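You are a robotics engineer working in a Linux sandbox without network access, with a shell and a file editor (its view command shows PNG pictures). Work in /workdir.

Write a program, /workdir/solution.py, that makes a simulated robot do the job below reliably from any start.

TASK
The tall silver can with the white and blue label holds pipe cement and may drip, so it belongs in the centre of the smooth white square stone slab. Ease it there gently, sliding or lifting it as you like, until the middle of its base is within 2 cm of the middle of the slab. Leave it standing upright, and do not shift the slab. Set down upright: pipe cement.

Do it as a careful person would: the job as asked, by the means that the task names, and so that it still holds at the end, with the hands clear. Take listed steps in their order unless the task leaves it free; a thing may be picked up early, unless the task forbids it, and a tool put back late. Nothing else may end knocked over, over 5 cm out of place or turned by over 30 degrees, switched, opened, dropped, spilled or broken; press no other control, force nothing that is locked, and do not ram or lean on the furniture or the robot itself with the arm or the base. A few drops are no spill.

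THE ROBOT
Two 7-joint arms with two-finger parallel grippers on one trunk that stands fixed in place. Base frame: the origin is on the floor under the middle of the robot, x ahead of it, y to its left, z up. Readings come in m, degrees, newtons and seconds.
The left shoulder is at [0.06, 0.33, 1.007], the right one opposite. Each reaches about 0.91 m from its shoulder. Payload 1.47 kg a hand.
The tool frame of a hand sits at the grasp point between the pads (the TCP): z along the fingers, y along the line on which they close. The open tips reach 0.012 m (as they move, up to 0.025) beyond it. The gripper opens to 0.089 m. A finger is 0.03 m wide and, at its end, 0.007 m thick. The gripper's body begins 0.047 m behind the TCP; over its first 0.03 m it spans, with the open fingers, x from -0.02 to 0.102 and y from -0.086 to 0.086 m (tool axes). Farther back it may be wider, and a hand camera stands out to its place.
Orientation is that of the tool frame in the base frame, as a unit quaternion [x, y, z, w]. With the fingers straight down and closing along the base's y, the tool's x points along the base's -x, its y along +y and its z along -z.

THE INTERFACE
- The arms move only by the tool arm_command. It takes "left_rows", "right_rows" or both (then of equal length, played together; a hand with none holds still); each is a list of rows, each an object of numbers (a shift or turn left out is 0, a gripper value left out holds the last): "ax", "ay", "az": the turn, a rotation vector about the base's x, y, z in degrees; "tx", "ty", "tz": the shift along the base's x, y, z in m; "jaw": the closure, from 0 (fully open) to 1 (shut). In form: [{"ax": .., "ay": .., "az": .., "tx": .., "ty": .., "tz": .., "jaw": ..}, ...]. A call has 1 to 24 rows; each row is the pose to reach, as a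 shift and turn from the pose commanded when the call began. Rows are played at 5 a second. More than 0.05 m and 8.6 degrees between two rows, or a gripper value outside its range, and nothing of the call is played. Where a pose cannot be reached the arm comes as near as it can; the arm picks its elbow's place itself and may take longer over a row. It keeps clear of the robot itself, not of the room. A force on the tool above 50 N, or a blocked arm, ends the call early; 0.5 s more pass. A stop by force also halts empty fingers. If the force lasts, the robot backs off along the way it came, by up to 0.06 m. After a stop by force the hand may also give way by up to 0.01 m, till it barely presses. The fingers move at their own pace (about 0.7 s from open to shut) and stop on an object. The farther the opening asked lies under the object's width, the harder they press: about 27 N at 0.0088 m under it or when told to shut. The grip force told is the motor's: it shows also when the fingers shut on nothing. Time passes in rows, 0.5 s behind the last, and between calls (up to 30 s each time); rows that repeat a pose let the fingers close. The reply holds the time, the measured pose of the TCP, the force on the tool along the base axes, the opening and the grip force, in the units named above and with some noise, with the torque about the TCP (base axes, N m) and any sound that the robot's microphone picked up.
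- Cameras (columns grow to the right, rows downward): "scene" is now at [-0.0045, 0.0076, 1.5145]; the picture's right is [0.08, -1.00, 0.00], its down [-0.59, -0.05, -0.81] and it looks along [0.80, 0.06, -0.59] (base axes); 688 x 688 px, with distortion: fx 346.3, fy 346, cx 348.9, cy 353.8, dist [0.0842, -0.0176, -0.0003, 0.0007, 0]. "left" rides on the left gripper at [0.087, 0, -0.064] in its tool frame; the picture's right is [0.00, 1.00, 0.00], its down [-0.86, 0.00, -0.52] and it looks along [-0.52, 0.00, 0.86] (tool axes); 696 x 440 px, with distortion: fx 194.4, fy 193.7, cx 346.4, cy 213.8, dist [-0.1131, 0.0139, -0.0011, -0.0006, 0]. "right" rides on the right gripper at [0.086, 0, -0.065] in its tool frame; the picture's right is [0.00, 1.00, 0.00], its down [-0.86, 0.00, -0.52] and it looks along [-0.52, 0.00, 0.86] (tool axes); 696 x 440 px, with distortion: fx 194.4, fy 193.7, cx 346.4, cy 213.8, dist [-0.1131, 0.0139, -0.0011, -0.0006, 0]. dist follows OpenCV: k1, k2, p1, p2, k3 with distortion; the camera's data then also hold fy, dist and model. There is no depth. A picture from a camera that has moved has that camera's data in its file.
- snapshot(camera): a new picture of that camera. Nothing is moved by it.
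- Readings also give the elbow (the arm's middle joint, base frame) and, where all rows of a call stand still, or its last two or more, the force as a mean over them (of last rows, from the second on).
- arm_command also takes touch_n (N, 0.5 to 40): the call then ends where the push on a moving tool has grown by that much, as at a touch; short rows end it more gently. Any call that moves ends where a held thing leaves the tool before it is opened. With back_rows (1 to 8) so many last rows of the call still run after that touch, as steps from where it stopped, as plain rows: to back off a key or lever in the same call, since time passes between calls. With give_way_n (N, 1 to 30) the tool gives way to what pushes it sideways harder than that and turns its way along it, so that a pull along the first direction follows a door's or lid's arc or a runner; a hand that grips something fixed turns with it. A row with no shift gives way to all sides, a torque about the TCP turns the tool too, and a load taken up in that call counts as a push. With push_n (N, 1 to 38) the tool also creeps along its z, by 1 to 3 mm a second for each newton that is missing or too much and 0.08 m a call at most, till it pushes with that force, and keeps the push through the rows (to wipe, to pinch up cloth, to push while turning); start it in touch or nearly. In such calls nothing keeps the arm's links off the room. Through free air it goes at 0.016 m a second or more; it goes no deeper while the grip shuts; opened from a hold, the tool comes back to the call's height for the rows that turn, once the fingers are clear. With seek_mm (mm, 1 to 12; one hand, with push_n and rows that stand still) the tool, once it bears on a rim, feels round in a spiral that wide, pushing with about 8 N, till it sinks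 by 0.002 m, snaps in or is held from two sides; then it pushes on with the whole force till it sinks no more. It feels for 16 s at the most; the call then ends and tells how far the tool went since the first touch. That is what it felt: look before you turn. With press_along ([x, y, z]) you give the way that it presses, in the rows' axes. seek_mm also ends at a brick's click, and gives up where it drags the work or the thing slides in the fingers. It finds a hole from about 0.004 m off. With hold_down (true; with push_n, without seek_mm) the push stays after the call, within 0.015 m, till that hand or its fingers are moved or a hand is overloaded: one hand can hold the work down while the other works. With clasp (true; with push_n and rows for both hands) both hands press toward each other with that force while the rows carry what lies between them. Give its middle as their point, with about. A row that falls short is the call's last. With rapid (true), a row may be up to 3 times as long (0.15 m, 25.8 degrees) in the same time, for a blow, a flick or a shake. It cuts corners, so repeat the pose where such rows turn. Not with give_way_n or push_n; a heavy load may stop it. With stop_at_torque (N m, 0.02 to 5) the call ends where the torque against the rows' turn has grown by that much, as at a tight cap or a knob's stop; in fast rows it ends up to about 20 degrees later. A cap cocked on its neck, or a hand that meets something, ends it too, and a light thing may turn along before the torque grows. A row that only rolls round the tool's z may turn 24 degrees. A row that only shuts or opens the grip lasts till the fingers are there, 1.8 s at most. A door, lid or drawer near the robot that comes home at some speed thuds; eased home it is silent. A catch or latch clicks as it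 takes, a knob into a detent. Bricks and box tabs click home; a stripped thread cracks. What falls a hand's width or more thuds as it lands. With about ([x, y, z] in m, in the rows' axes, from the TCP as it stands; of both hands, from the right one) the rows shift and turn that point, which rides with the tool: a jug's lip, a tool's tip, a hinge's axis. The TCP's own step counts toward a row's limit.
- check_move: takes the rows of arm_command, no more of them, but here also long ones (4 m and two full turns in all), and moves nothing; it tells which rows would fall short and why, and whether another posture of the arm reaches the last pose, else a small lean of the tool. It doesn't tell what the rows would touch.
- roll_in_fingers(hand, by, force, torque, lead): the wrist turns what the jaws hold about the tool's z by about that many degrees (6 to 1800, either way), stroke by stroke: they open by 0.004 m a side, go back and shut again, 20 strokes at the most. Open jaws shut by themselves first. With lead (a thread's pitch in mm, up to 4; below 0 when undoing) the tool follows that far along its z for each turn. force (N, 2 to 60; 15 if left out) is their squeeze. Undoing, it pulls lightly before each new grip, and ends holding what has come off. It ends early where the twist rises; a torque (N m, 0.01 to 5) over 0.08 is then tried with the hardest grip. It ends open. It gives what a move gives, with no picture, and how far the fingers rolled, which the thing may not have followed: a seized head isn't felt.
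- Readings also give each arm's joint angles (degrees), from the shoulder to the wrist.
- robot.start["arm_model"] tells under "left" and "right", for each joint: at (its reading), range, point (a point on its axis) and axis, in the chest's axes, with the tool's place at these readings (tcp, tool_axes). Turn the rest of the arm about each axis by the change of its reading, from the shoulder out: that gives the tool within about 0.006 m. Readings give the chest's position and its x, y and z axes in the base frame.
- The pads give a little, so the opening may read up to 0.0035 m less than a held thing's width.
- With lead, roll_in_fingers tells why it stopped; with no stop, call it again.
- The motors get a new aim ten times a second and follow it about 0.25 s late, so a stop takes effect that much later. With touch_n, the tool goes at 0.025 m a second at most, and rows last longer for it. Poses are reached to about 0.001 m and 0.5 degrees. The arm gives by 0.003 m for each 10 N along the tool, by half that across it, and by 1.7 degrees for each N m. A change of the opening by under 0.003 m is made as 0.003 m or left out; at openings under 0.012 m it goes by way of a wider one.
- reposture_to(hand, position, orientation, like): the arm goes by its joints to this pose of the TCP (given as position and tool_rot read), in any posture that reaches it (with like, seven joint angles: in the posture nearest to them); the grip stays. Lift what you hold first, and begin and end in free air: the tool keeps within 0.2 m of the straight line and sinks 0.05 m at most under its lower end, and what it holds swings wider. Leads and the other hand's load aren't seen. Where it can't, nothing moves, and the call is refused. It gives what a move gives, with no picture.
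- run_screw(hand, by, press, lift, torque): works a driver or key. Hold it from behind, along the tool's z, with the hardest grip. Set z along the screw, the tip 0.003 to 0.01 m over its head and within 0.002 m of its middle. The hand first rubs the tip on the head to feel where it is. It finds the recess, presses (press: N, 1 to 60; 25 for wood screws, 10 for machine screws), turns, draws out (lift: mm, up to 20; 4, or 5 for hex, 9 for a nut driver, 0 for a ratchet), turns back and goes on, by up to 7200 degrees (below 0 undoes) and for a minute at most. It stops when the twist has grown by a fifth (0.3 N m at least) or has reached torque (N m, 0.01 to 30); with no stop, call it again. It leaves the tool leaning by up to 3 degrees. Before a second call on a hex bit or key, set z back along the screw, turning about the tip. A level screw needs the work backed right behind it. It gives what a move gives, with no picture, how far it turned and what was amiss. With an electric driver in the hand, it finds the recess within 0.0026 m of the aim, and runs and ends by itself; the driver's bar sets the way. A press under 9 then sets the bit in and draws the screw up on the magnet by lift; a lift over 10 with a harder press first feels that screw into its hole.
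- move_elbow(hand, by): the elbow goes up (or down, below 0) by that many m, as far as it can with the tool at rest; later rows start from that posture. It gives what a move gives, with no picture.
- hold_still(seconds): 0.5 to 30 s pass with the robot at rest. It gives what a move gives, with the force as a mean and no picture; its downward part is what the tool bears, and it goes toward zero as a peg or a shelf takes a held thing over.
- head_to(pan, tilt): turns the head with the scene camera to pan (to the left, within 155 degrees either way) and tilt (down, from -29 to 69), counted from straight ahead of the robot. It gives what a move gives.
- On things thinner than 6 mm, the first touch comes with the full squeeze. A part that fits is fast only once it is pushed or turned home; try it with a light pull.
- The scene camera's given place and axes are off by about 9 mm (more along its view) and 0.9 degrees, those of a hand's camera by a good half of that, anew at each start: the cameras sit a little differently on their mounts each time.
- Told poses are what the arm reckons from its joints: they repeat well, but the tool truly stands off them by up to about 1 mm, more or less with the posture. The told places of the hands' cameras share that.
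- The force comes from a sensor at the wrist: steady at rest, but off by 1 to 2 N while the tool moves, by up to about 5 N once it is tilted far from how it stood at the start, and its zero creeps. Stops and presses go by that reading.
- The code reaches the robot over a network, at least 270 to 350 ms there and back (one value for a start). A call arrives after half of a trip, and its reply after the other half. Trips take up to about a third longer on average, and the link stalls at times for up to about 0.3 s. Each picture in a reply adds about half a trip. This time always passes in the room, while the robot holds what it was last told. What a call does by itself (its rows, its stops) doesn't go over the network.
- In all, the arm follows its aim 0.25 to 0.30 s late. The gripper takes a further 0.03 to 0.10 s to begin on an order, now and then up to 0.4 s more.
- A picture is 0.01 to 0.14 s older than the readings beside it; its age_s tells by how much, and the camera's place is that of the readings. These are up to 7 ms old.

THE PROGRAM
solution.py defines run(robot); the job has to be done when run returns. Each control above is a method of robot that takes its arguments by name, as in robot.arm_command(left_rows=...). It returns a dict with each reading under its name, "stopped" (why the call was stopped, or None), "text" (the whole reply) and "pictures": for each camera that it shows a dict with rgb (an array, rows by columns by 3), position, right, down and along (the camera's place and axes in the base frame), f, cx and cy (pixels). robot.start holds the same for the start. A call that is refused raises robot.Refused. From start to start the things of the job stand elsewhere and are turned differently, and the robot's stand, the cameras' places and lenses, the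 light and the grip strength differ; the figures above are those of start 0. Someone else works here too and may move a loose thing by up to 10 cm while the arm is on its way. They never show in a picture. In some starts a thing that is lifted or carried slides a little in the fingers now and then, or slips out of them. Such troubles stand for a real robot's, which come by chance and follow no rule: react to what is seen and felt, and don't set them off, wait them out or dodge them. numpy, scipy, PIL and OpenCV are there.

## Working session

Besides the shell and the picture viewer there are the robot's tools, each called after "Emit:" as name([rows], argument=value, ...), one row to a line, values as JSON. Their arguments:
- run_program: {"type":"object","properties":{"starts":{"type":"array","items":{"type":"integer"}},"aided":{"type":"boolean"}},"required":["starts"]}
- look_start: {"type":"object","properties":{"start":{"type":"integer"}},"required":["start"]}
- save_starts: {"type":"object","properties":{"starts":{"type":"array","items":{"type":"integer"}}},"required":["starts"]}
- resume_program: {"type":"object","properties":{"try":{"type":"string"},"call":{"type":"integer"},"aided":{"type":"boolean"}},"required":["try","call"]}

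Start 0 reads:
time_s: 0.0
left_position: [0.3535, 0.1689, 1.0944]
left_tool_rot: [0.001, 1.0, 0.001, 0.001]
left_wrist_force: [0.0, 0.0, 0.0]
left_ft_torque: [0.0, 0.0, 0.0]
left_opening: 0.0889
left_grip_force: 0.1
left_joint angles: [75.0, -34.7, -32.4, 121.3, -17.9, 89.1, -132.4]
left_elbow: [0.053, 0.4631, 1.2729]
right_position: [0.3655, -0.1405, 1.113]
right_tool_rot: [0.0, 1.0, 0.0, 0.001]
right_wrist_force: [0.0, 0.0, 0.0]
right_ft_torque: [0.0, 0.0, 0.0]
right_opening: 0.0889
right_grip_force: 0.0
right_joint angles: [62.0, -24.7, -22.8, 114.7, -9.4, 88.3, -138.7]
right_elbow: [0.0411, -0.4093, 1.2931]
chest position: [0.0, -0.0001, 1.007]
chest axes: [[1.0, -0.0002, 0.0], [0.0002, 1.0, 0.0], [0.0, 0.0, 1.0]]
head pan, tilt: [4.5, 36.2]
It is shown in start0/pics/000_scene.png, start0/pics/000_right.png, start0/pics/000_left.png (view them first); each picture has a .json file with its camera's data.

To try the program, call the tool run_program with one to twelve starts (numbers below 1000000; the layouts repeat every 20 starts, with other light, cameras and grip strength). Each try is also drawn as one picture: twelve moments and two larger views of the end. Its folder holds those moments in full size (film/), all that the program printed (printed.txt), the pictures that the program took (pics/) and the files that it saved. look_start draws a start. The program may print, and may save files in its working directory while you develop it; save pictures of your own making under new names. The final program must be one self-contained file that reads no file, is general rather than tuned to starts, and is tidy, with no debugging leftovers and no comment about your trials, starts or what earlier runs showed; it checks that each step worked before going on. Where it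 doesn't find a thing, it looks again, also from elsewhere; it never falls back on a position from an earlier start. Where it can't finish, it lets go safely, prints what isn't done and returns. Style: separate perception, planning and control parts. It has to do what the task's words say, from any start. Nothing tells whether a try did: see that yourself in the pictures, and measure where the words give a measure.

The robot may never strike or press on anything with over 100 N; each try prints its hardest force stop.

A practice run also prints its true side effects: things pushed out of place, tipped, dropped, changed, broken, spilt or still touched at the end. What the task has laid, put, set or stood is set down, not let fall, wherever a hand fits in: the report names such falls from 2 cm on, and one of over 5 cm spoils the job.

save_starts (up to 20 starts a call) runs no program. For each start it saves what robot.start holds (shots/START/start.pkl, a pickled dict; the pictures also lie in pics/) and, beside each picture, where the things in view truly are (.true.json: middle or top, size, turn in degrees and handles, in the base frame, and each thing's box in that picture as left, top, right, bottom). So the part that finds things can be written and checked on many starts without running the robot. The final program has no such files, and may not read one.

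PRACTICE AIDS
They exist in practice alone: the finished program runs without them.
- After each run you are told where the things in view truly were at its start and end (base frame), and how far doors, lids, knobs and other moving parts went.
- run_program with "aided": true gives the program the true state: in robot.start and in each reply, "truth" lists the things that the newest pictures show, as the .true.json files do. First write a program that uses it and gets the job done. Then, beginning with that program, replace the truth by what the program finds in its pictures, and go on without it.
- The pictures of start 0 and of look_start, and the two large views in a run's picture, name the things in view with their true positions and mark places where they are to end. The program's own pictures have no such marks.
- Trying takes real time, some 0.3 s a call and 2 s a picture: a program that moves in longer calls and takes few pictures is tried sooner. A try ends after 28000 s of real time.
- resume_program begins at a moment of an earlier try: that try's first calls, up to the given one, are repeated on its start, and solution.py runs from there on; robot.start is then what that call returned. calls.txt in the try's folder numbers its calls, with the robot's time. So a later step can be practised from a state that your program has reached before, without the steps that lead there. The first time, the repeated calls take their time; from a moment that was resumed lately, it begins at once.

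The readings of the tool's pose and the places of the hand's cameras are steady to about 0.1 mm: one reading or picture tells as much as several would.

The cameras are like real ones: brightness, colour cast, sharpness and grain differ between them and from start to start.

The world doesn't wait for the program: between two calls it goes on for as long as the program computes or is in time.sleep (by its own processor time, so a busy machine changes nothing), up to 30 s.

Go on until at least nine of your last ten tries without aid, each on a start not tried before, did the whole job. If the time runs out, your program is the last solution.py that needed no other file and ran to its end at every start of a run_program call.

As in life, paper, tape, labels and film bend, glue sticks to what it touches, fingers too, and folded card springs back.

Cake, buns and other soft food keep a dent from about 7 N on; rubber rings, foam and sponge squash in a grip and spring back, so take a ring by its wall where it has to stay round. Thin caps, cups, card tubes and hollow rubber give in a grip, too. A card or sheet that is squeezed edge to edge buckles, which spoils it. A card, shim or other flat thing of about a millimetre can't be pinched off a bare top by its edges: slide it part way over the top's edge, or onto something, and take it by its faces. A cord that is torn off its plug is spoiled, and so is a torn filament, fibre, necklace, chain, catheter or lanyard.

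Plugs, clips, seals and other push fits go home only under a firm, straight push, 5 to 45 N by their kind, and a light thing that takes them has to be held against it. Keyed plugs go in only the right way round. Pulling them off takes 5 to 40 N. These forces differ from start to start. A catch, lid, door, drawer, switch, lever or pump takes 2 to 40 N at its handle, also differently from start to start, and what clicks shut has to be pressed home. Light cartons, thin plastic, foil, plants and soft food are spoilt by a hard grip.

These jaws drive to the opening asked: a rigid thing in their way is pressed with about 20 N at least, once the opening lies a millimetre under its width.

```bash
cd /workdir; ls -laR . | head -50; cat start0/pics/*.json
```

```text
.:
total 16
drwxr-xr-x  4 agent agent 4096 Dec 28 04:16 .
drwxr-xr-x 22 root  root  4096 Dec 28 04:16 ..
drwxr-xr-x  2 agent agent 4096 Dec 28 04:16 pics
drwxr-xr-x  3 agent agent 4096 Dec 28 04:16 start0

./pics:
total 8
drwxr-xr-x 2 agent agent 4096 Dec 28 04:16 .
drwxr-xr-x 4 agent agent 4096 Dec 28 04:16 ..

./start0:
total 12
drwxr-xr-x 3 agent agent 4096 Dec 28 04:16 .
drwxr-xr-x 4 agent agent 4096 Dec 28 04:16 ..
drwxr-xr-x 2 agent agent 4096 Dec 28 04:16 pics

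./start0/pics:
total 1580
drwxr-xr-x 2 agent agent   4096 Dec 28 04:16 .
drwxr-xr-x 3 agent agent   4096 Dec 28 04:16 ..
-rw-r--r-- 1 agent agent    273 Jan  1  1970 000_left.json
-rw-r--r-- 1 agent agent 473778 Jan  1  1970 000_left.png
-rw-r--r-- 1 agent agent    276 Jan  1  1970 000_right.json
-rw-r--r-- 1 agent agent 463466 Jan  1  1970 000_right.png
-rw-r--r-- 1 agent agent    276 Jan  1  1970 000_scene.json
-rw-r--r-- 1 agent agent 652311 Jan  1  1970 000_scene.png
{"position": [0.2659, 0.1696, 1.1588], "right": [0.0034, 1.0, 0.0025], "down": [0.855, -0.0042, 0.5186], "along": [0.5186, 0.0003, -0.855], "f": 194.4, "cx": 346.4, "cy": 213.8, "fy": 193.7, "dist": [-0.1131, 0.0139, -0.0011, -0.0006, 0], "model": "radial", "age_s": 0.085}{"position": [0.2799, -0.1404, 1.1773], "right": [0.0007, 1.0, -0.0005], "down": [0.8553, -0.0003, 0.5181], "along": [0.5181, -0.0008, -0.8553], "f": 194.4, "cx": 346.4, "cy": 213.8, "fy": 193.7, "dist": [-0.1131, 0.0139, -0.0011, -0.0006, 0], "model": "radial", "age_s": 0.1}{"position": [-0.0045, 0.0076, 1.5145], "right": [0.0779, -0.997, 0.0], "down": [-0.5884, -0.046, -0.8073], "along": [0.8048, 0.0629, -0.5902], "f": 346.3, "cx": 348.9, "cy": 353.8, "fy": 346.0, "dist": [0.0842, -0.0176, -0.0003, 0.0007, 0], "model": "radial", "age_s": 0.078}
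```

View /workdir/start0/pics/000_scene.png

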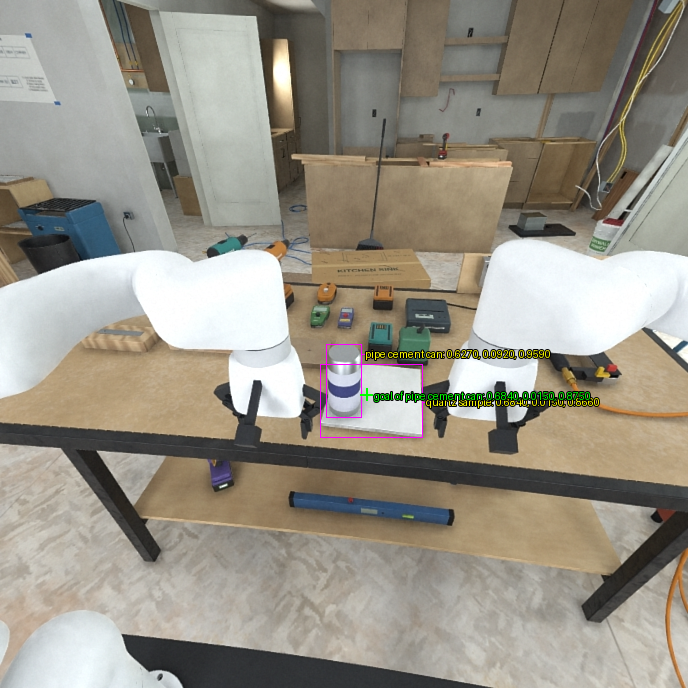

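View /workdir/start0/pics/000_right.png

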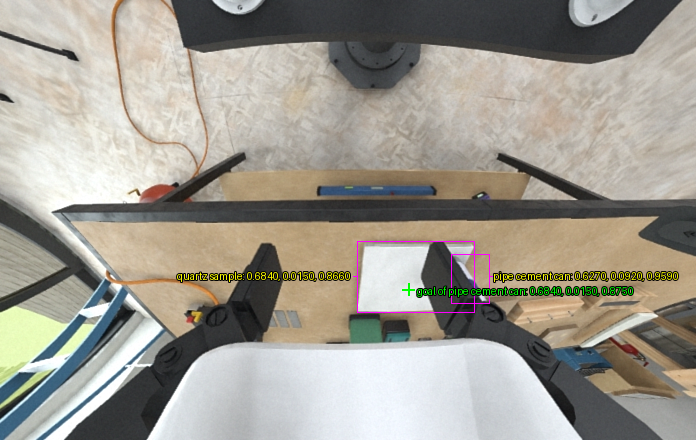

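View /workdir/start0/pics/000_left.png

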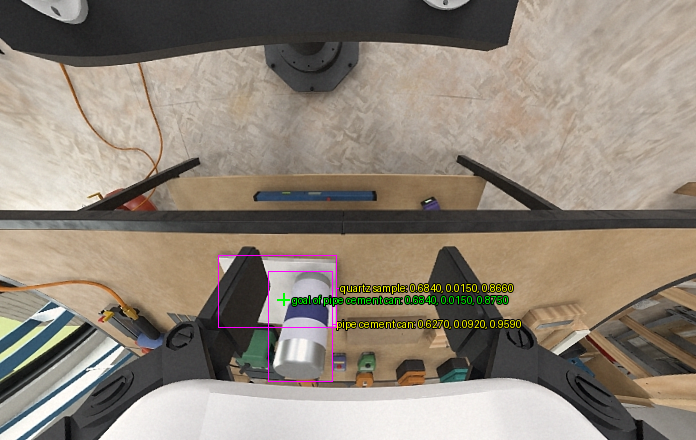

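Emit:
save_starts(starts=[0,1,2,3,4,5,6,7,8,9,10,11,12,13,14,15,16,17,18,19])

```text
shots/0: start.pkl, pics/000_scene.true.json, pics/000_right.true.json, pics/000_left.true.json
shots/1: start.pkl, pics/000_scene.true.json, pics/000_right.true.json, pics/000_left.true.json
shots/2: start.pkl, pics/000_scene.true.json, pics/000_right.true.json, pics/000_left.true.json
shots/3: start.pkl, pics/000_scene.true.json, pics/000_right.true.json, pics/000_left.true.json
shots/4: start.pkl, pics/000_scene.true.json, pics/000_right.true.json, pics/000_left.true.json
shots/5: start.pkl, pics/000_scene.true.json, pics/000_right.true.json, pics/000_left.true.json
shots/6: start.pkl, pics/000_scene.true.json, pics/000_right.true.json, pics/000_left.true.json
shots/7: start.pkl, pics/000_scene.true.json, pics/000_right.true.json, pics/000_left.true.json
shots/8: start.pkl, pics/000_scene.true.json, pics/000_right.true.json, pics/000_left.true.json
shots/9: start.pkl, pics/000_scene.true.json, pics/000_right.true.json, pics/000_left.true.json
shots/10: start.pkl, pics/000_scene.true.json, pics/000_right.true.json, pics/000_left.true.json
shots/11: start.pkl, pics/000_scene.true.json, pics/000_right.true.json, pics/000_left.true.json
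shots/12: start.pkl, pics/000_scene.true.json, pics/000_right.true.json, pics/000_left.true.json
shots/13: start.pkl, pics/000_scene.true.json, pics/000_right.true.json, pics/000_left.true.json
shots/14: start.pkl, pics/000_scene.true.json, pics/000_right.true.json, pics/000_left.true.json
shots/15: start.pkl, pics/000_scene.true.json, pics/000_right.true.json, pics/000_left.true.json
shots/16: start.pkl, pics/000_scene.true.json, pics/000_right.true.json, pics/000_left.true.json
shots/17: start.pkl, pics/000_scene.true.json, pics/000_right.true.json, pics/000_left.true.json
shots/18: start.pkl, pics/000_scene.true.json, pics/000_right.true.json, pics/000_left.true.json
shots/19: start.pkl, pics/000_scene.true.json, pics/000_right.true.json, pics/000_left.true.json
```

```bash
cd /workdir; ls -R shots/0; cat shots/0/pics/000_scene.true.json; echo; python3 -c "
import pickle
d=pickle.load(open('shots/0/start.pkl','rb'))
for k,v in d.items():
    if k=='pictures':
        for c,p in v.items(): print(c,{a:(b if a!='rgb' else b.shape) for a,b in p.items()})
    else: print(k,repr(v))
"; nproc; free -g; python3 -c "import cv2,scipy,numpy;print(cv2.__version__,scipy.__version__,numpy.__version__)"; pip list 2>/dev/null
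```

```text
shots/0:
pics
start.pkl

shots/0/pics:
000_left.json
000_left.png
000_left.true.json
000_right.json
000_right.png
000_right.true.json
000_scene.json
000_scene.png
000_scene.true.json
{"time_s": 0.0, "things": [{"name": "pipe cement can", "centre": [0.627, 0.092, 0.959], "size": [0.08, 0.08, 0.175], "yaw": 88.0, "tilt": 0, "foot_top_z": [0.872, 1.047], "box": [326, 344, 361, 417]}, {"name": "quartz sample", "centre": [0.684, 0.015, 0.866], "size": [0.25, 0.25, 0.012], "yaw": 88.0, "tilt": 0, "foot_top_z": [0.86, 0.872], "box": [320, 364, 422, 437]}]}
stopped None
text 'time_s: 0.0\nleft_position: [0.3535, 0.1689, 1.0944]\nleft_tool_rot: [0.001, 1.0, 0.001, 0.001]\nleft_wrist_force: [0.0, 0.0, 0.0]\nleft_ft_torque: [0.0, 0.0, 0.0]\nleft_opening: 0.0889\nleft_grip_force: 0.1\nleft_joint angles: [75.0, -34.7, -32.4, 121.3, -17.9, 89.1, -132.4]\nleft_elbow: [0.053, 0.4631, 1.2729]\nright_position: [0.3655, -0.1405, 1.113]\nright_tool_rot: [0.0, 1.0, 0.0, 0.001]\nright_wrist_force: [0.0, 0.0, 0.0]\nright_ft_torque: [0.0, 0.0, 0.0]\nright_opening: 0.0889\nright_grip_force: 0.0\nright_joint angles: [62.0, -24.7, -22.8, 114.7, -9.4, 88.3, -138.7]\nright_elbow: [0.0411, -0.4093, 1.2931]\nchest position: [0.0, -0.0001, 1.007]\nchest axes: [[1.0, -0.0002, 0.0], [0.0002, 1.0, 0.0], [0.0, 0.0, 1.0]]\nhead pan, tilt: [4.5, 36.2]'
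time_s 0.0
left_position [0.3535, 0.1689, 1.0944]
left_tool_rot [0.001, 1.0, 0.001, 0.001]
left_wrist_force [0.0, 0.0, 0.0]
left_ft_torque [0.0, 0.0, 0.0]
left_opening 0.0889
left_grip_force 0.1
left_joint angles [75.0, -34.7, -32.4, 121.3, -17.9, 89.1, -132.4]
left_elbow [0.053, 0.4631, 1.2729]
right_position [0.3655, -0.1405, 1.113]
right_tool_rot [0.0, 1.0, 0.0, 0.001]
right_wrist_force [0.0, 0.0, 0.0]
right_ft_torque [0.0, 0.0, 0.0]
right_opening 0.0889
right_grip_force 0.0
right_joint angles [62.0, -24.7, -22.8, 114.7, -9.4, 88.3, -138.7]
right_elbow [0.0411, -0.4093, 1.2931]
chest position [0.0, -0.0001, 1.007]
chest axes [[1.0, -0.0002, 0.0], [0.0002, 1.0, 0.0], [0.0, 0.0, 1.0]]
head pan, tilt [4.5, 36.2]
scene {'position': array([-0.0045,  0.0076,  1.5145]), 'right': array([ 0.0779, -0.997 ,  0.    ]), 'down': array([-0.5884, -0.046 , -0.8073]), 'along': array([ 0.8048,  0.0629, -0.5902]), 'f': 346.3, 'cx': 348.9, 'cy': 353.8, 'fy': 346.0, 'dist': array([ 0.0842, -0.0176, -0.0003,  0.0007,  0.    ]), 'model': 'radial', 'age_s': 0.078, 'rgb': (688, 688, 3)}
right {'position': array([ 0.2799, -0.1404,  1.1773]), 'right': array([ 7.e-04,  1.e+00, -5.e-04]), 'down': array([ 8.553e-01, -3.000e-04,  5.181e-01]), 'along': array([ 5.181e-01, -8.000e-04, -8.553e-01]), 'f': 194.4, 'cx': 346.4, 'cy': 213.8, 'fy': 193.7, 'dist': array([-0.1131,  0.0139, -0.0011, -0.0006,  0.    ]), 'model': 'radial', 'age_s': 0.1, 'rgb': (440, 696, 3)}
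left {'position': array([0.2659, 0.1696, 1.1588]), 'right': array([0.0034, 1.    , 0.0025]), 'down': array([ 0.855 , -0.0042,  0.5186]), 'along': array([ 5.186e-01,  3.000e-04, -8.550e-01]), 'f': 194.4, 'cx': 346.4, 'cy': 213.8, 'fy': 193.7, 'dist': array([-0.1131,  0.0139, -0.0011, -0.0006,  0.    ]), 'model': 'radial', 'age_s': 0.085, 'rgb': (440, 696, 3)}
arm_model {'left': {'at': [74.98, -34.69, -32.37, 121.3, -17.9, 89.1, -132.36], 'range': [[-175.0, 175.0], [-116.0, 118.0], [-175.0, 175.0], [-3.0, 181.0], [-175.0, 175.0], [-95.0, 178.0], [-175.0, 175.0]], 'point': [[0.06, 0.33, 0.0], [0.06, 0.33, 0.0], [0.0168, 0.4911, 0.2409], [0.0534, 0.4631, 0.2662], [0.3019, 0.2246, 0.3344], [0.3019, 0.2246, 0.3344], [0.3532, 0.1686, 0.2373]], 'axis': [[0.0, 0.0, -1.0], [0.9658, 0.2592, 0.0], [0.1475, -0.5497, -0.8222], [0.7017, 0.644, -0.3047], [-0.6722, 0.7402, 0.0163], [0.7403, 0.6723, 0.0028], [-0.0017, -0.0023, 1.0]], 'slides': [False, False, False, False, False, False, False], 'tcp': [0.3534, 0.1689, 0.0875], 'tool_axes': [[-1.0, 0.002, -0.0017], [0.002, 1.0, 0.0023], [0.0017, 0.0023, -1.0]]}, 'right': {'at': [62.03, -24.68, -22.84, 114.67, -9.4, 88.29, -138.69], 'range': [[-175.0, 175.0], [-116.0, 118.0], [-175.0, 175.0], [-3.0, 181.0], [-175.0, 175.0], [-95.0, 178.0], [-175.0, 175.0]], 'point': [[0.06, -0.33, 0.0], [0.06, -0.33, 0.0], [0.0026, -0.4381, 0.2662], [0.0412, -0.4088, 0.2864], [0.3082, -0.1905, 0.3528], [0.3082, -0.1905, 0.3528], [0.3653, -0.1404, 0.2558]], 'axis': [[0.0, 0.0, 1.0], [-0.8832, 0.4691, 0.0], [-0.1959, -0.3688, 0.9086], [-0.6485, 0.7438, 0.1621], [0.7502, 0.6605, -0.0295], [-0.6608, 0.7505, -0.0011], [0.001, -0.0006, -1.0]], 'slides': [False, False, False, False, False, False, False], 'tcp': [0.3655, -0.1405, 0.106], 'tool_axes': [[-1.0, -0.0009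, -0.001], [-0.0009, 1.0, -0.0006], [0.001, -0.0006, -1.0]]}}
2
               total        used        free      shared  buff/cache   available
Mem:               3           0           3           0           0           3
Swap:              0           0           0
4.12.0 1.16.1 2.3.5
```

```bash
cd /workdir; python3 -c "
import pickle,json
import numpy as np
from PIL import Image
ims=[]
for s in range(20):
    d=pickle.load(open(f'shots/{s}/start.pkl','rb'))
    T={}
    for c in ['scene','left','right']:
        for t in json.load(open(f'shots/{s}/pics/000_{c}.true.json'))['things']: T[t['name']]=t
    print(s,d['left_position'],d['right_position'],d['head pan, tilt'],d['chest position'],d['pictures']['scene']['position'], d['pictures']['scene']['f'], d['pictures']['left']['f'])
    for t in T.values(): print('    ',t['name'],t['centre'],t['size'],t['yaw'],t['foot_top_z'])
    ims.append(d['pictures']['scene']['rgb'])
for k in range(5):
    Image.fromarray(np.vstack([np.hstack(ims[4*k:4*k+2]),np.hstack(ims[4*k+2:4*k+4])])).save(f'/tmp/m{k}.png')
"
```

```text
0 [0.3535, 0.1689, 1.0944] [0.3655, -0.1405, 1.113] [4.5, 36.2] [0.0, -0.0001, 1.007] [-0.0045  0.0076  1.5145] 346.3 194.4
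     pipe cement can [0.627, 0.092, 0.959] [0.08, 0.08, 0.175] 88.0 [0.872, 1.047]
     quartz sample [0.684, 0.015, 0.866] [0.25, 0.25, 0.012] 88.0 [0.86, 0.872]
1 [0.3711, 0.1252, 1.1146] [0.3555, -0.1642, 1.1992] [2.8, 50.6] [-0.0002, 0.0001, 1.0071] [-0.0176  0.0041  1.4914] 274.8 194.4
     pipe cement can [0.492, -0.019, 0.959] [0.08, 0.08, 0.175] 90.0 [0.872, 1.047]
     quartz sample [0.553, -0.093, 0.866] [0.25, 0.25, 0.012] 90.0 [0.86, 0.872]
2 [0.4, 0.2329, 1.0954] [0.3757, -0.1097, 1.16] [20.2, 41.2] [-0.0, 0.0001, 1.007] [-0.014   0.0323  1.5061] 288.0 194.4
     pipe cement can [0.562, 0.056, 0.959] [0.08, 0.08, 0.175] -136.0 [0.872, 1.047]
     quartz sample [0.574, 0.151, 0.866] [0.25, 0.25, 0.012] -136.0 [0.86, 0.872]
3 [0.2902, 0.2633, 1.1885] [0.3913, -0.0106, 1.167] [26.0, 35.8] [-0.0001, 0.0001, 1.0069] [-0.0139  0.043   1.5152] 290.7 194.4
     pipe cement can [0.551, 0.161, 0.959] [0.08, 0.08, 0.175] 153.0 [0.872, 1.047]
     quartz sample [0.645, 0.18, 0.866] [0.25, 0.25, 0.012] 153.0 [0.86, 0.872]
4 [0.4037, 0.2264, 1.0966] [0.3558, -0.1639, 1.1393] [-3.5, 50.5] [-0.0002, -0.0, 1.007] [-0.0176 -0.0052  1.4916] 253.1 194.4
     pipe cement can [0.638, 0.064, 0.959] [0.08, 0.08, 0.175] 16.0 [0.872, 1.047]
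     quartz sample [0.583, -0.015, 0.866] [0.25, 0.25, 0.012] 16.0 [0.86, 0.872]
5 [0.3907, 0.0318, 1.0739] [0.3006, -0.2514, 1.1665] [-20.3, 39.4] [-0.0001, 0.0, 1.0071] [-0.0127 -0.0331  1.509 ] 323.4 194.4
     pipe cement can [0.523, -0.156, 0.959] [0.08, 0.08, 0.175] 102.0 [0.872, 1.047]
     quartz sample [0.598, -0.217, 0.866] [0.25, 0.25, 0.012] 102.0 [0.86, 0.872]
6 [0.3415, 0.1915, 1.1121] [0.3738, -0.1169, 1.1934] [-1.2, 32.3] [-0.0, -0.0001, 1.007] [-0.0017 -0.002   1.5212] 276.2 194.4
     pipe cement can [0.766, 0.009, 0.959] [0.08, 0.08, 0.175] -62.0 [0.872, 1.047]
     quartz sample [0.678, 0.048, 0.866] [0.25, 0.25, 0.012] -62.0 [0.86, 0.872]
7 [0.3425, 0.3112, 1.1105] [0.3195, 0.0239, 1.1372] [25.8, 40.3] [0.0001, -0.0001, 1.0071] [-0.0169  0.0412  1.5076] 331.8 194.4
     pipe cement can [0.72, 0.332, 0.959] [0.08, 0.08, 0.175] -14.0 [0.872, 1.047]
     quartz sample [0.633, 0.292, 0.866] [0.25, 0.25, 0.012] -14.0 [0.86, 0.872]
8 [0.3608, 0.1518, 1.1502] [0.3707, -0.1263, 1.1277] [6.1, 50.1] [-0.0, 0.0001, 1.007] [-0.0173  0.0091  1.4923] 252.2 194.4
     pipe cement can [0.796, 0.059, 0.959] [0.08, 0.08, 0.175] -26.0 [0.872, 1.047]
     quartz sample [0.702, 0.038, 0.866] [0.25, 0.25, 0.012] -26.0 [0.86, 0.872]
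9 [0.3661, 0.1382, 1.1981] [0.3538, -0.1669, 1.1461] [-7.9, 48.3] [-0.0, -0.0, 1.007] [-0.0158 -0.012   1.4949] 257.9 194.4
     pipe cement can [0.633, -0.111, 0.959] [0.08, 0.08, 0.175] -85.0 [0.872, 1.047]
     quartz sample [0.566, -0.042, 0.866] [0.25, 0.25, 0.012] -85.0 [0.86, 0.872]Traceback (most recent call last):
  File "<string>", line 12, in <module>
    for t in T.values(): print('    ',t['name'],t['centre'],t['size'],t['yaw'],t['foot_top_z'])
                                                            ~^^^^^^^^
KeyError: 'size'
```

View /tmp/m0.png

```text
The path /tmp/m0.png does not exist. Please provide a valid path.
```

View /tmp/m1.png

```text
The path /tmp/m1.png does not exist. Please provide a valid path.
```

```bash
cd /workdir; python3 -c "
import pickle,json
import numpy as np
from PIL import Image
ims=[]
for s in range(20):
    d=pickle.load(open(f'shots/{s}/start.pkl','rb'))
    T={}
    for c in ['scene','left','right']:
        for t in json.load(open(f'shots/{s}/pics/000_{c}.true.json'))['things']: T[t['name']]=t
    if s>=10:
      print(s,d['left_position'],d['right_position'],d['head pan, tilt'],d['chest position'],d['pictures']['scene']['position'], d['pictures']['scene']['f'], d['pictures']['left']['f'])
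      for t in T.values(): print('    ',t)
    ims.append(d['pictures']['scene']['rgb'])
for k in range(5):
    Image.fromarray(np.vstack([np.hstack(ims[4*k:4*k+2]),np.hstack(ims[4*k+2:4*k+4])])).save(f'/tmp/m{k}.png')
"
```

```text
10 [0.3604, 0.1519, 1.121] [0.3722, -0.1235, 1.1698] [0.9, 43.4] [0.0, 0.0, 1.007] [-1.0100e-02  1.4000e-03  1.5026e+00] 339.7 194.4
     {'name': 'pipe cement can', 'centre': [0.537, 0.081, 0.959], 'size': [0.08, 0.08, 0.175], 'yaw': 98.0, 'tilt': 0, 'foot_top_z': [0.872, 1.047], 'box': [416, 208, 497, 297]}
     {'name': 'quartz sample', 'centre': [0.607, 0.015, 0.866], 'size': [0.25, 0.25, 0.012], 'yaw': 98.0, 'tilt': 0, 'foot_top_z': [0.86, 0.872], 'box': [346, 193, 458, 283]}
11 [0.3619, 0.1492, 1.1486] [0.3514, -0.172, 1.1859] [0.8, 39.2] [-0.0001, 0.0001, 1.007] [-6.6000e-03  1.3000e-03  1.5094e+00] 310.7 194.4
     {'name': 'pipe cement can', 'centre': [0.508, -0.007, 0.959], 'size': [0.08, 0.08, 0.175], 'yaw': 93.0, 'tilt': 0, 'foot_top_z': [0.872, 1.047], 'box': [400, 205, 473, 287]}
     {'name': 'quartz sample', 'centre': [0.572, -0.079, 0.866], 'size': [0.25, 0.25, 0.012], 'yaw': 93.0, 'tilt': 0, 'foot_top_z': [0.86, 0.872], 'box': [331, 192, 443, 277]}
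12 [0.2867, 0.2668, 1.179] [0.458, -0.0665, 1.1484] [21.6, 42.4] [0.0001, 0.0001, 1.007] [-0.0129  0.0352  1.5013] 274.6 194.4
     {'name': 'pipe cement can', 'centre': [0.703, 0.198, 0.959], 'size': [0.08, 0.08, 0.175], 'yaw': -89.0, 'tilt': 0, 'foot_top_z': [0.872, 1.047], 'box': [442, 240, 520, 328]}
     {'name': 'quartz sample', 'centre': [0.641, 0.272, 0.866], 'size': [0.25, 0.25, 0.012], 'yaw': -89.0, 'tilt': 0, 'foot_top_z': [0.86, 0.872], 'box': [435, 178, 558, 271]}
13 [0.3602, 0.1552, 1.1736] [0.3745, -0.1148, 1.0969] [0.7, 46.2] [0.0002, -0.0001, 1.0071] [-1.2800e-02  1.0000e-03  1.4981e+00] 252.6 194.4
     {'name': 'pipe cement can', 'centre': [0.693, -0.022, 0.959], 'size': [0.08, 0.08, 0.175], 'yaw': -89.0, 'tilt': 0, 'foot_top_z': [0.872, 1.047], 'box': [369, 285, 430, 383]}
     {'name': 'quartz sample', 'centre': [0.631, 0.052, 0.866], 'size': [0.25, 0.25, 0.012], 'yaw': -89.0, 'tilt': 0, 'foot_top_z': [0.86, 0.872], 'box': [366, 229, 495, 311]}
14 [0.3234, 0.2207, 1.1534] [0.3846, -0.0744, 1.1831] [8.3, 46.2] [0.0, -0.0, 1.0071] [-0.0137  0.0128  1.4982] 247.7 194.4
     {'name': 'pipe cement can', 'centre': [0.506, 0.098, 0.959], 'size': [0.08, 0.08, 0.175], 'yaw': 166.0, 'tilt': 0, 'foot_top_z': [0.872, 1.047], 'box': [405, 189, 483, 277]}
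     {'name': 'quartz sample', 'centre': [0.593, 0.139, 0.866], 'size': [0.25, 0.25, 0.012], 'yaw': 166.0, 'tilt': 0, 'foot_top_z': [0.86, 0.872], 'box': [370, 177, 498, 272]}
15 [0.3436, 0.1895, 1.1827] [0.3779, -0.1046, 1.1447] [11.3, 43.6] [0.0001, -0.0002, 1.007] [-0.0121  0.0179  1.5023] 336.6 194.4
     {'name': 'pipe cement can', 'centre': [0.8, 0.076, 0.959], 'size': [0.08, 0.08, 0.175], 'yaw': -29.0, 'tilt': 0, 'foot_top_z': [0.872, 1.047], 'box': [389, 294, 443, 375]}
     {'name': 'quartz sample', 'centre': [0.705, 0.061, 0.866], 'size': [0.25, 0.25, 0.012], 'yaw': -29.0, 'tilt': 0, 'foot_top_z': [0.86, 0.872], 'box': [342, 227, 472, 311]}
16 [0.3599, 0.1547, 1.1113] [0.3602, -0.1531, 1.1854] [-16.7, 38.8] [-0.0002, 0.0, 1.0068] [-0.0102 -0.0274  1.5101] 284.7 194.4
     {'name': 'pipe cement can', 'centre': [0.685, 0.002, 0.959], 'size': [0.08, 0.08, 0.175], 'yaw': 19.0, 'tilt': 0, 'foot_top_z': [0.872, 1.047], 'box': [387, 257, 439, 337]}
     {'name': 'quartz sample', 'centre': [0.633, -0.079, 0.866], 'size': [0.25, 0.25, 0.012], 'yaw': 19.0, 'tilt': 0, 'foot_top_z': [0.86, 0.872], 'box': [315, 200, 426, 291]}
17 [0.355, 0.1655, 1.1555] [0.3551, -0.1649, 1.1757] [9.2, 38.5] [0.0, -0.0001, 1.0071] [-0.0072  0.0154  1.5106] 278.8 194.4
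     {'name': 'pipe cement can', 'centre': [0.618, -0.022, 0.959], 'size': [0.08, 0.08, 0.175], 'yaw': -117.0, 'tilt': 0, 'foot_top_z': [0.872, 1.047], 'box': [381, 248, 422, 333]}
     {'name': 'quartz sample', 'centre': [0.598, 0.072, 0.866], 'size': [0.25, 0.25, 0.012], 'yaw': -117.0, 'tilt': 0, 'foot_top_z': [0.86, 0.872], 'box': [369, 192, 500, 287]}
18 [0.3387, 0.315, 1.167] [0.3196, -0.0259, 1.1534] [17.5, 37.3] [-0.0, 0.0002, 1.0071] [-0.0096  0.0292  1.5126] 298.4 194.4
     {'name': 'pipe cement can', 'centre': [0.79, 0.227, 0.959], 'size': [0.08, 0.08, 0.175], 'yaw': -43.0, 'tilt': 0, 'foot_top_z': [0.872, 1.047], 'box': [411, 299, 454, 364]}
     {'name': 'quartz sample', 'centre': [0.694, 0.235, 0.866], 'size': [0.25, 0.25, 0.012], 'yaw': -43.0, 'tilt': 0, 'foot_top_z': [0.86, 0.872], 'box': [376, 237, 493, 314]}
19 [0.3257, 0.3285, 1.1323] [0.3915, 0.0085, 1.171] [16.4, 33.4] [0.0002, -0.0001, 1.0069] [-0.0065  0.0282  1.5194] 247.1 194.4
     {'name': 'pipe cement can', 'centre': [0.733, 0.319, 0.959], 'size': [0.08, 0.08, 0.175], 'yaw': -9.0, 'tilt': 0, 'foot_top_z': [0.872, 1.047], 'box': [452, 261, 505, 329]}
     {'name': 'quartz sample', 'centre': [0.65, 0.271, 0.866], 'size': [0.25, 0.25, 0.012], 'yaw': -9.0, 'tilt': 0, 'foot_top_z': [0.86, 0.872], 'box': [385, 201, 508, 284]}
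```

View /tmp/m0.png

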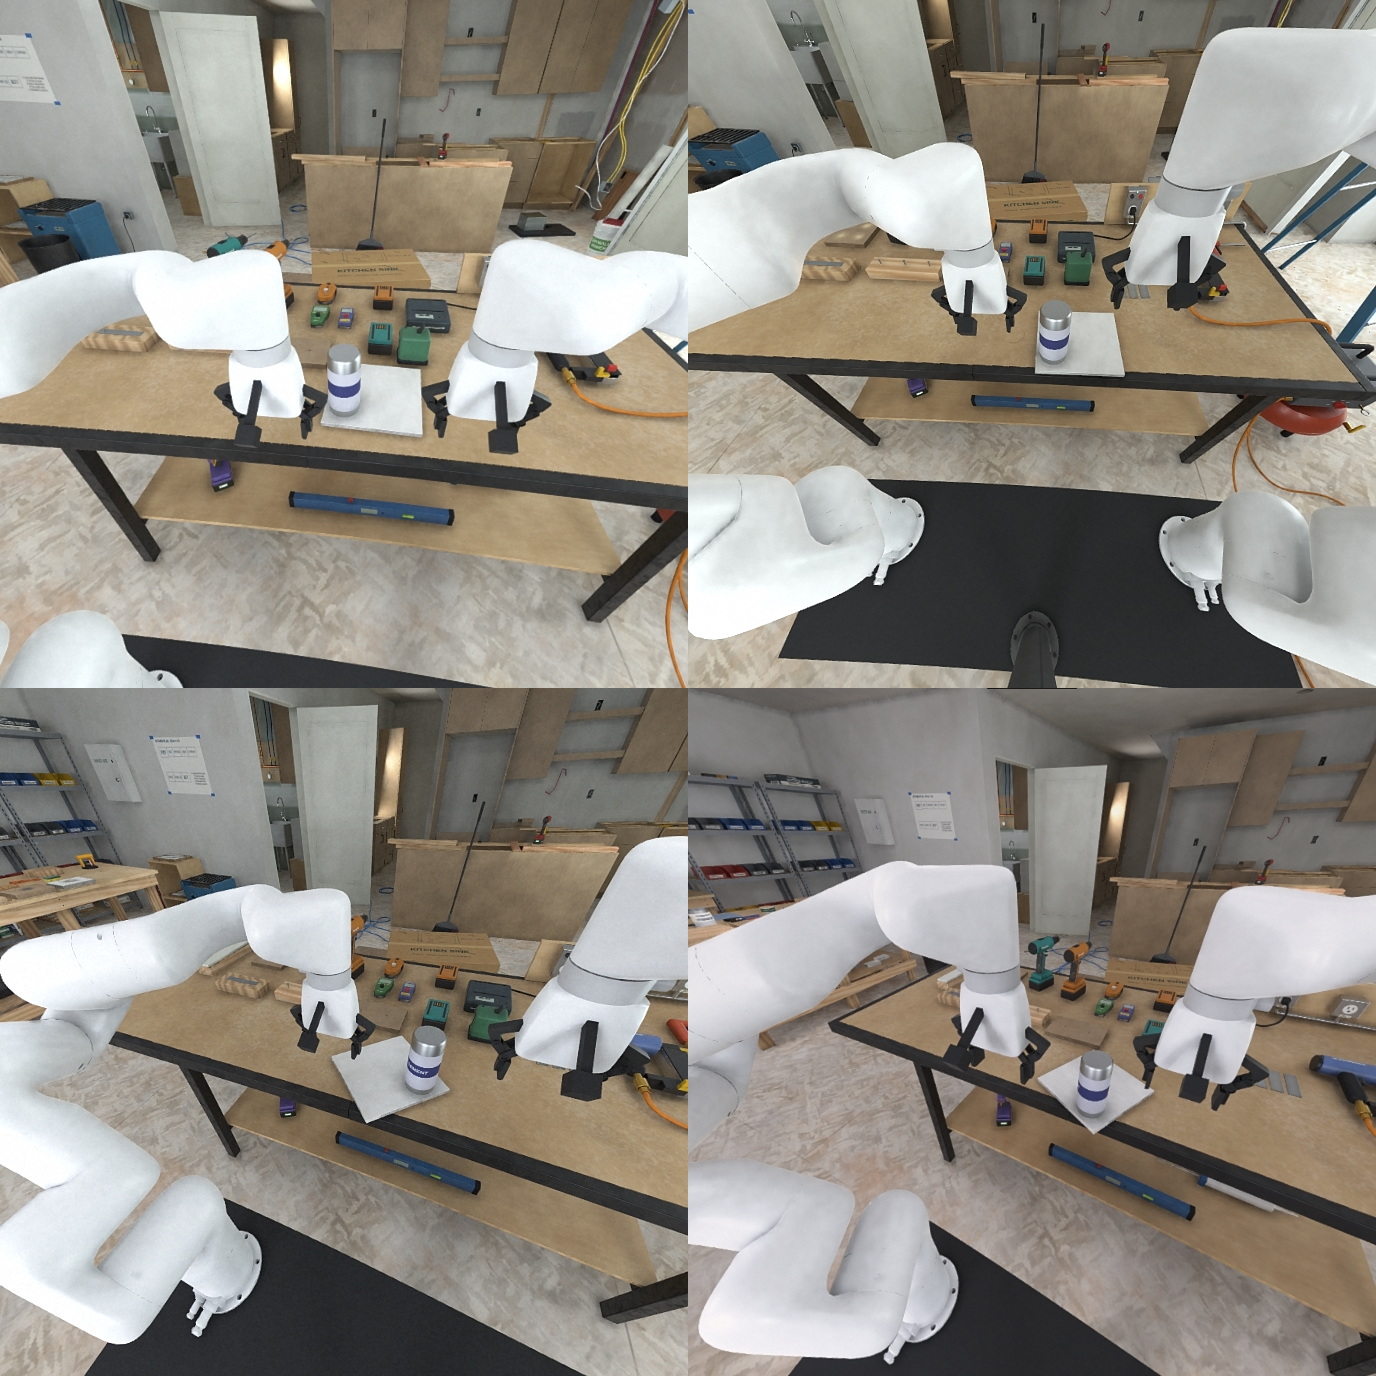

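View /tmp/m1.png

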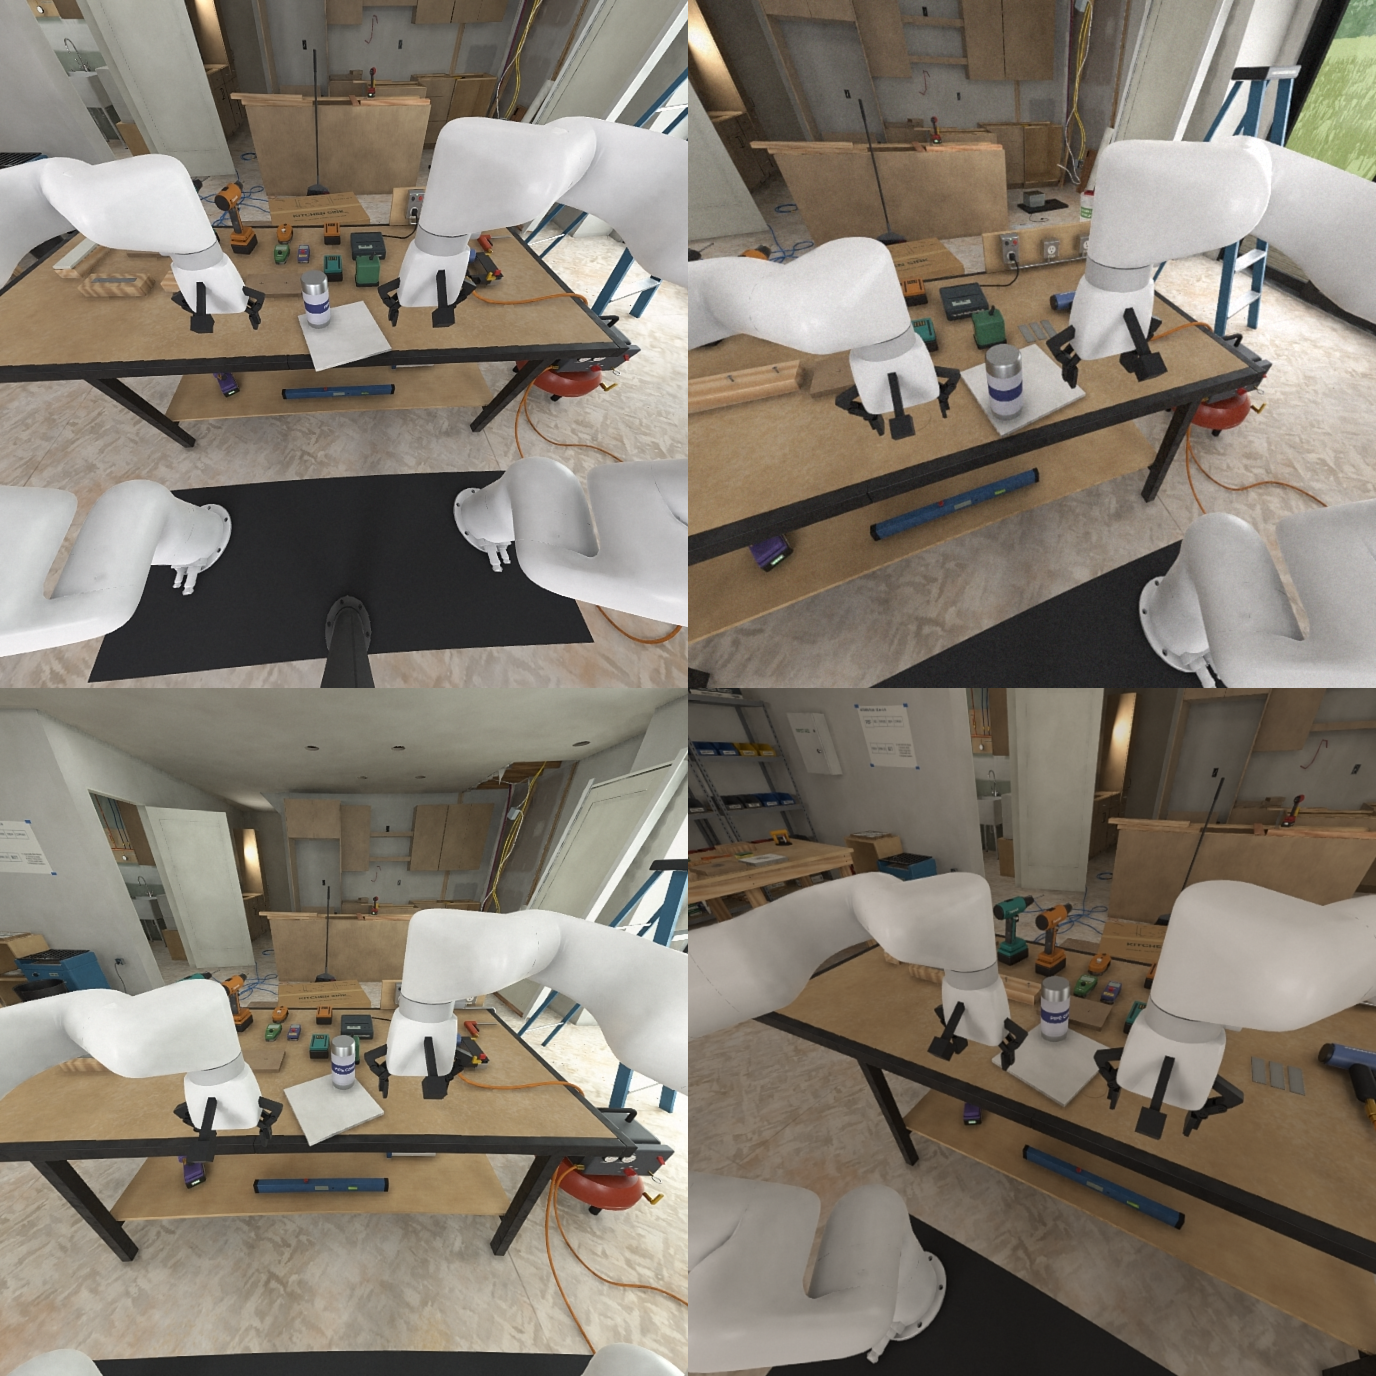

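```bash
cd /workdir; python3 -c "
import pickle,json
import numpy as np, cv2
from PIL import Image
ims=[]
names=set()
for s in range(20):
    d=pickle.load(open(f'shots/{s}/start.pkl','rb'))
    for c in ['scene','left','right']:
        for t in json.load(open(f'shots/{s}/pics/000_{c}.true.json'))['things']:
            if 'size' not in t or t['name'] not in ('pipe cement can','quartz sample'): print(s,c,t)
    T={t['name']:t for t in json.load(open(f'shots/{s}/pics/000_scene.true.json'))['things']}
    b=T['quartz sample']['box']
    cx,cy=(b[0]+b[2])//2,(b[1]+b[3])//2-15
    im=d['pictures']['scene']['rgb'][cy-80:cy+80,cx-80:cx+80]
    ims.append(cv2.resize(im,None,fx=2,fy=2,interpolation=cv2.INTER_CUBIC))
Image.fromarray(np.vstack([np.hstack(ims[5*k:5*k+5]) for k in range(4)])).save('/tmp/crops.png')
"
```

```text
9 scene {'name': 'laser level switch', 'centre': [0.77, -0.166, 0.975], 'handles': [[0.77, -0.169, 0.981]], 'moves': 'turns', 'axis': [-1.0, 0.0, 0.0], 'pivot': [0.77, -0.16, 0.961], 'now': -25.0, 'shut_open': [-25.0, 25.0], 'box': [356, 282, 361, 289]}
9 left {'name': 'laser level switch', 'centre': [0.77, -0.166, 0.975], 'handles': [[0.77, -0.169, 0.981]], 'moves': 'turns', 'axis': [-1.0, 0.0, 0.0], 'pivot': [0.77, -0.16, 0.961], 'now': -25.0, 'shut_open': [-25.0, 25.0]}
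9 right {'name': 'laser level switch', 'centre': [0.77, -0.166, 0.975], 'handles': [[0.77, -0.169, 0.981]], 'moves': 'turns', 'axis': [-1.0, 0.0, 0.0], 'pivot': [0.77, -0.16, 0.961], 'now': -25.0, 'shut_open': [-25.0, 25.0], 'box': [344, 327, 353, 340]}
```

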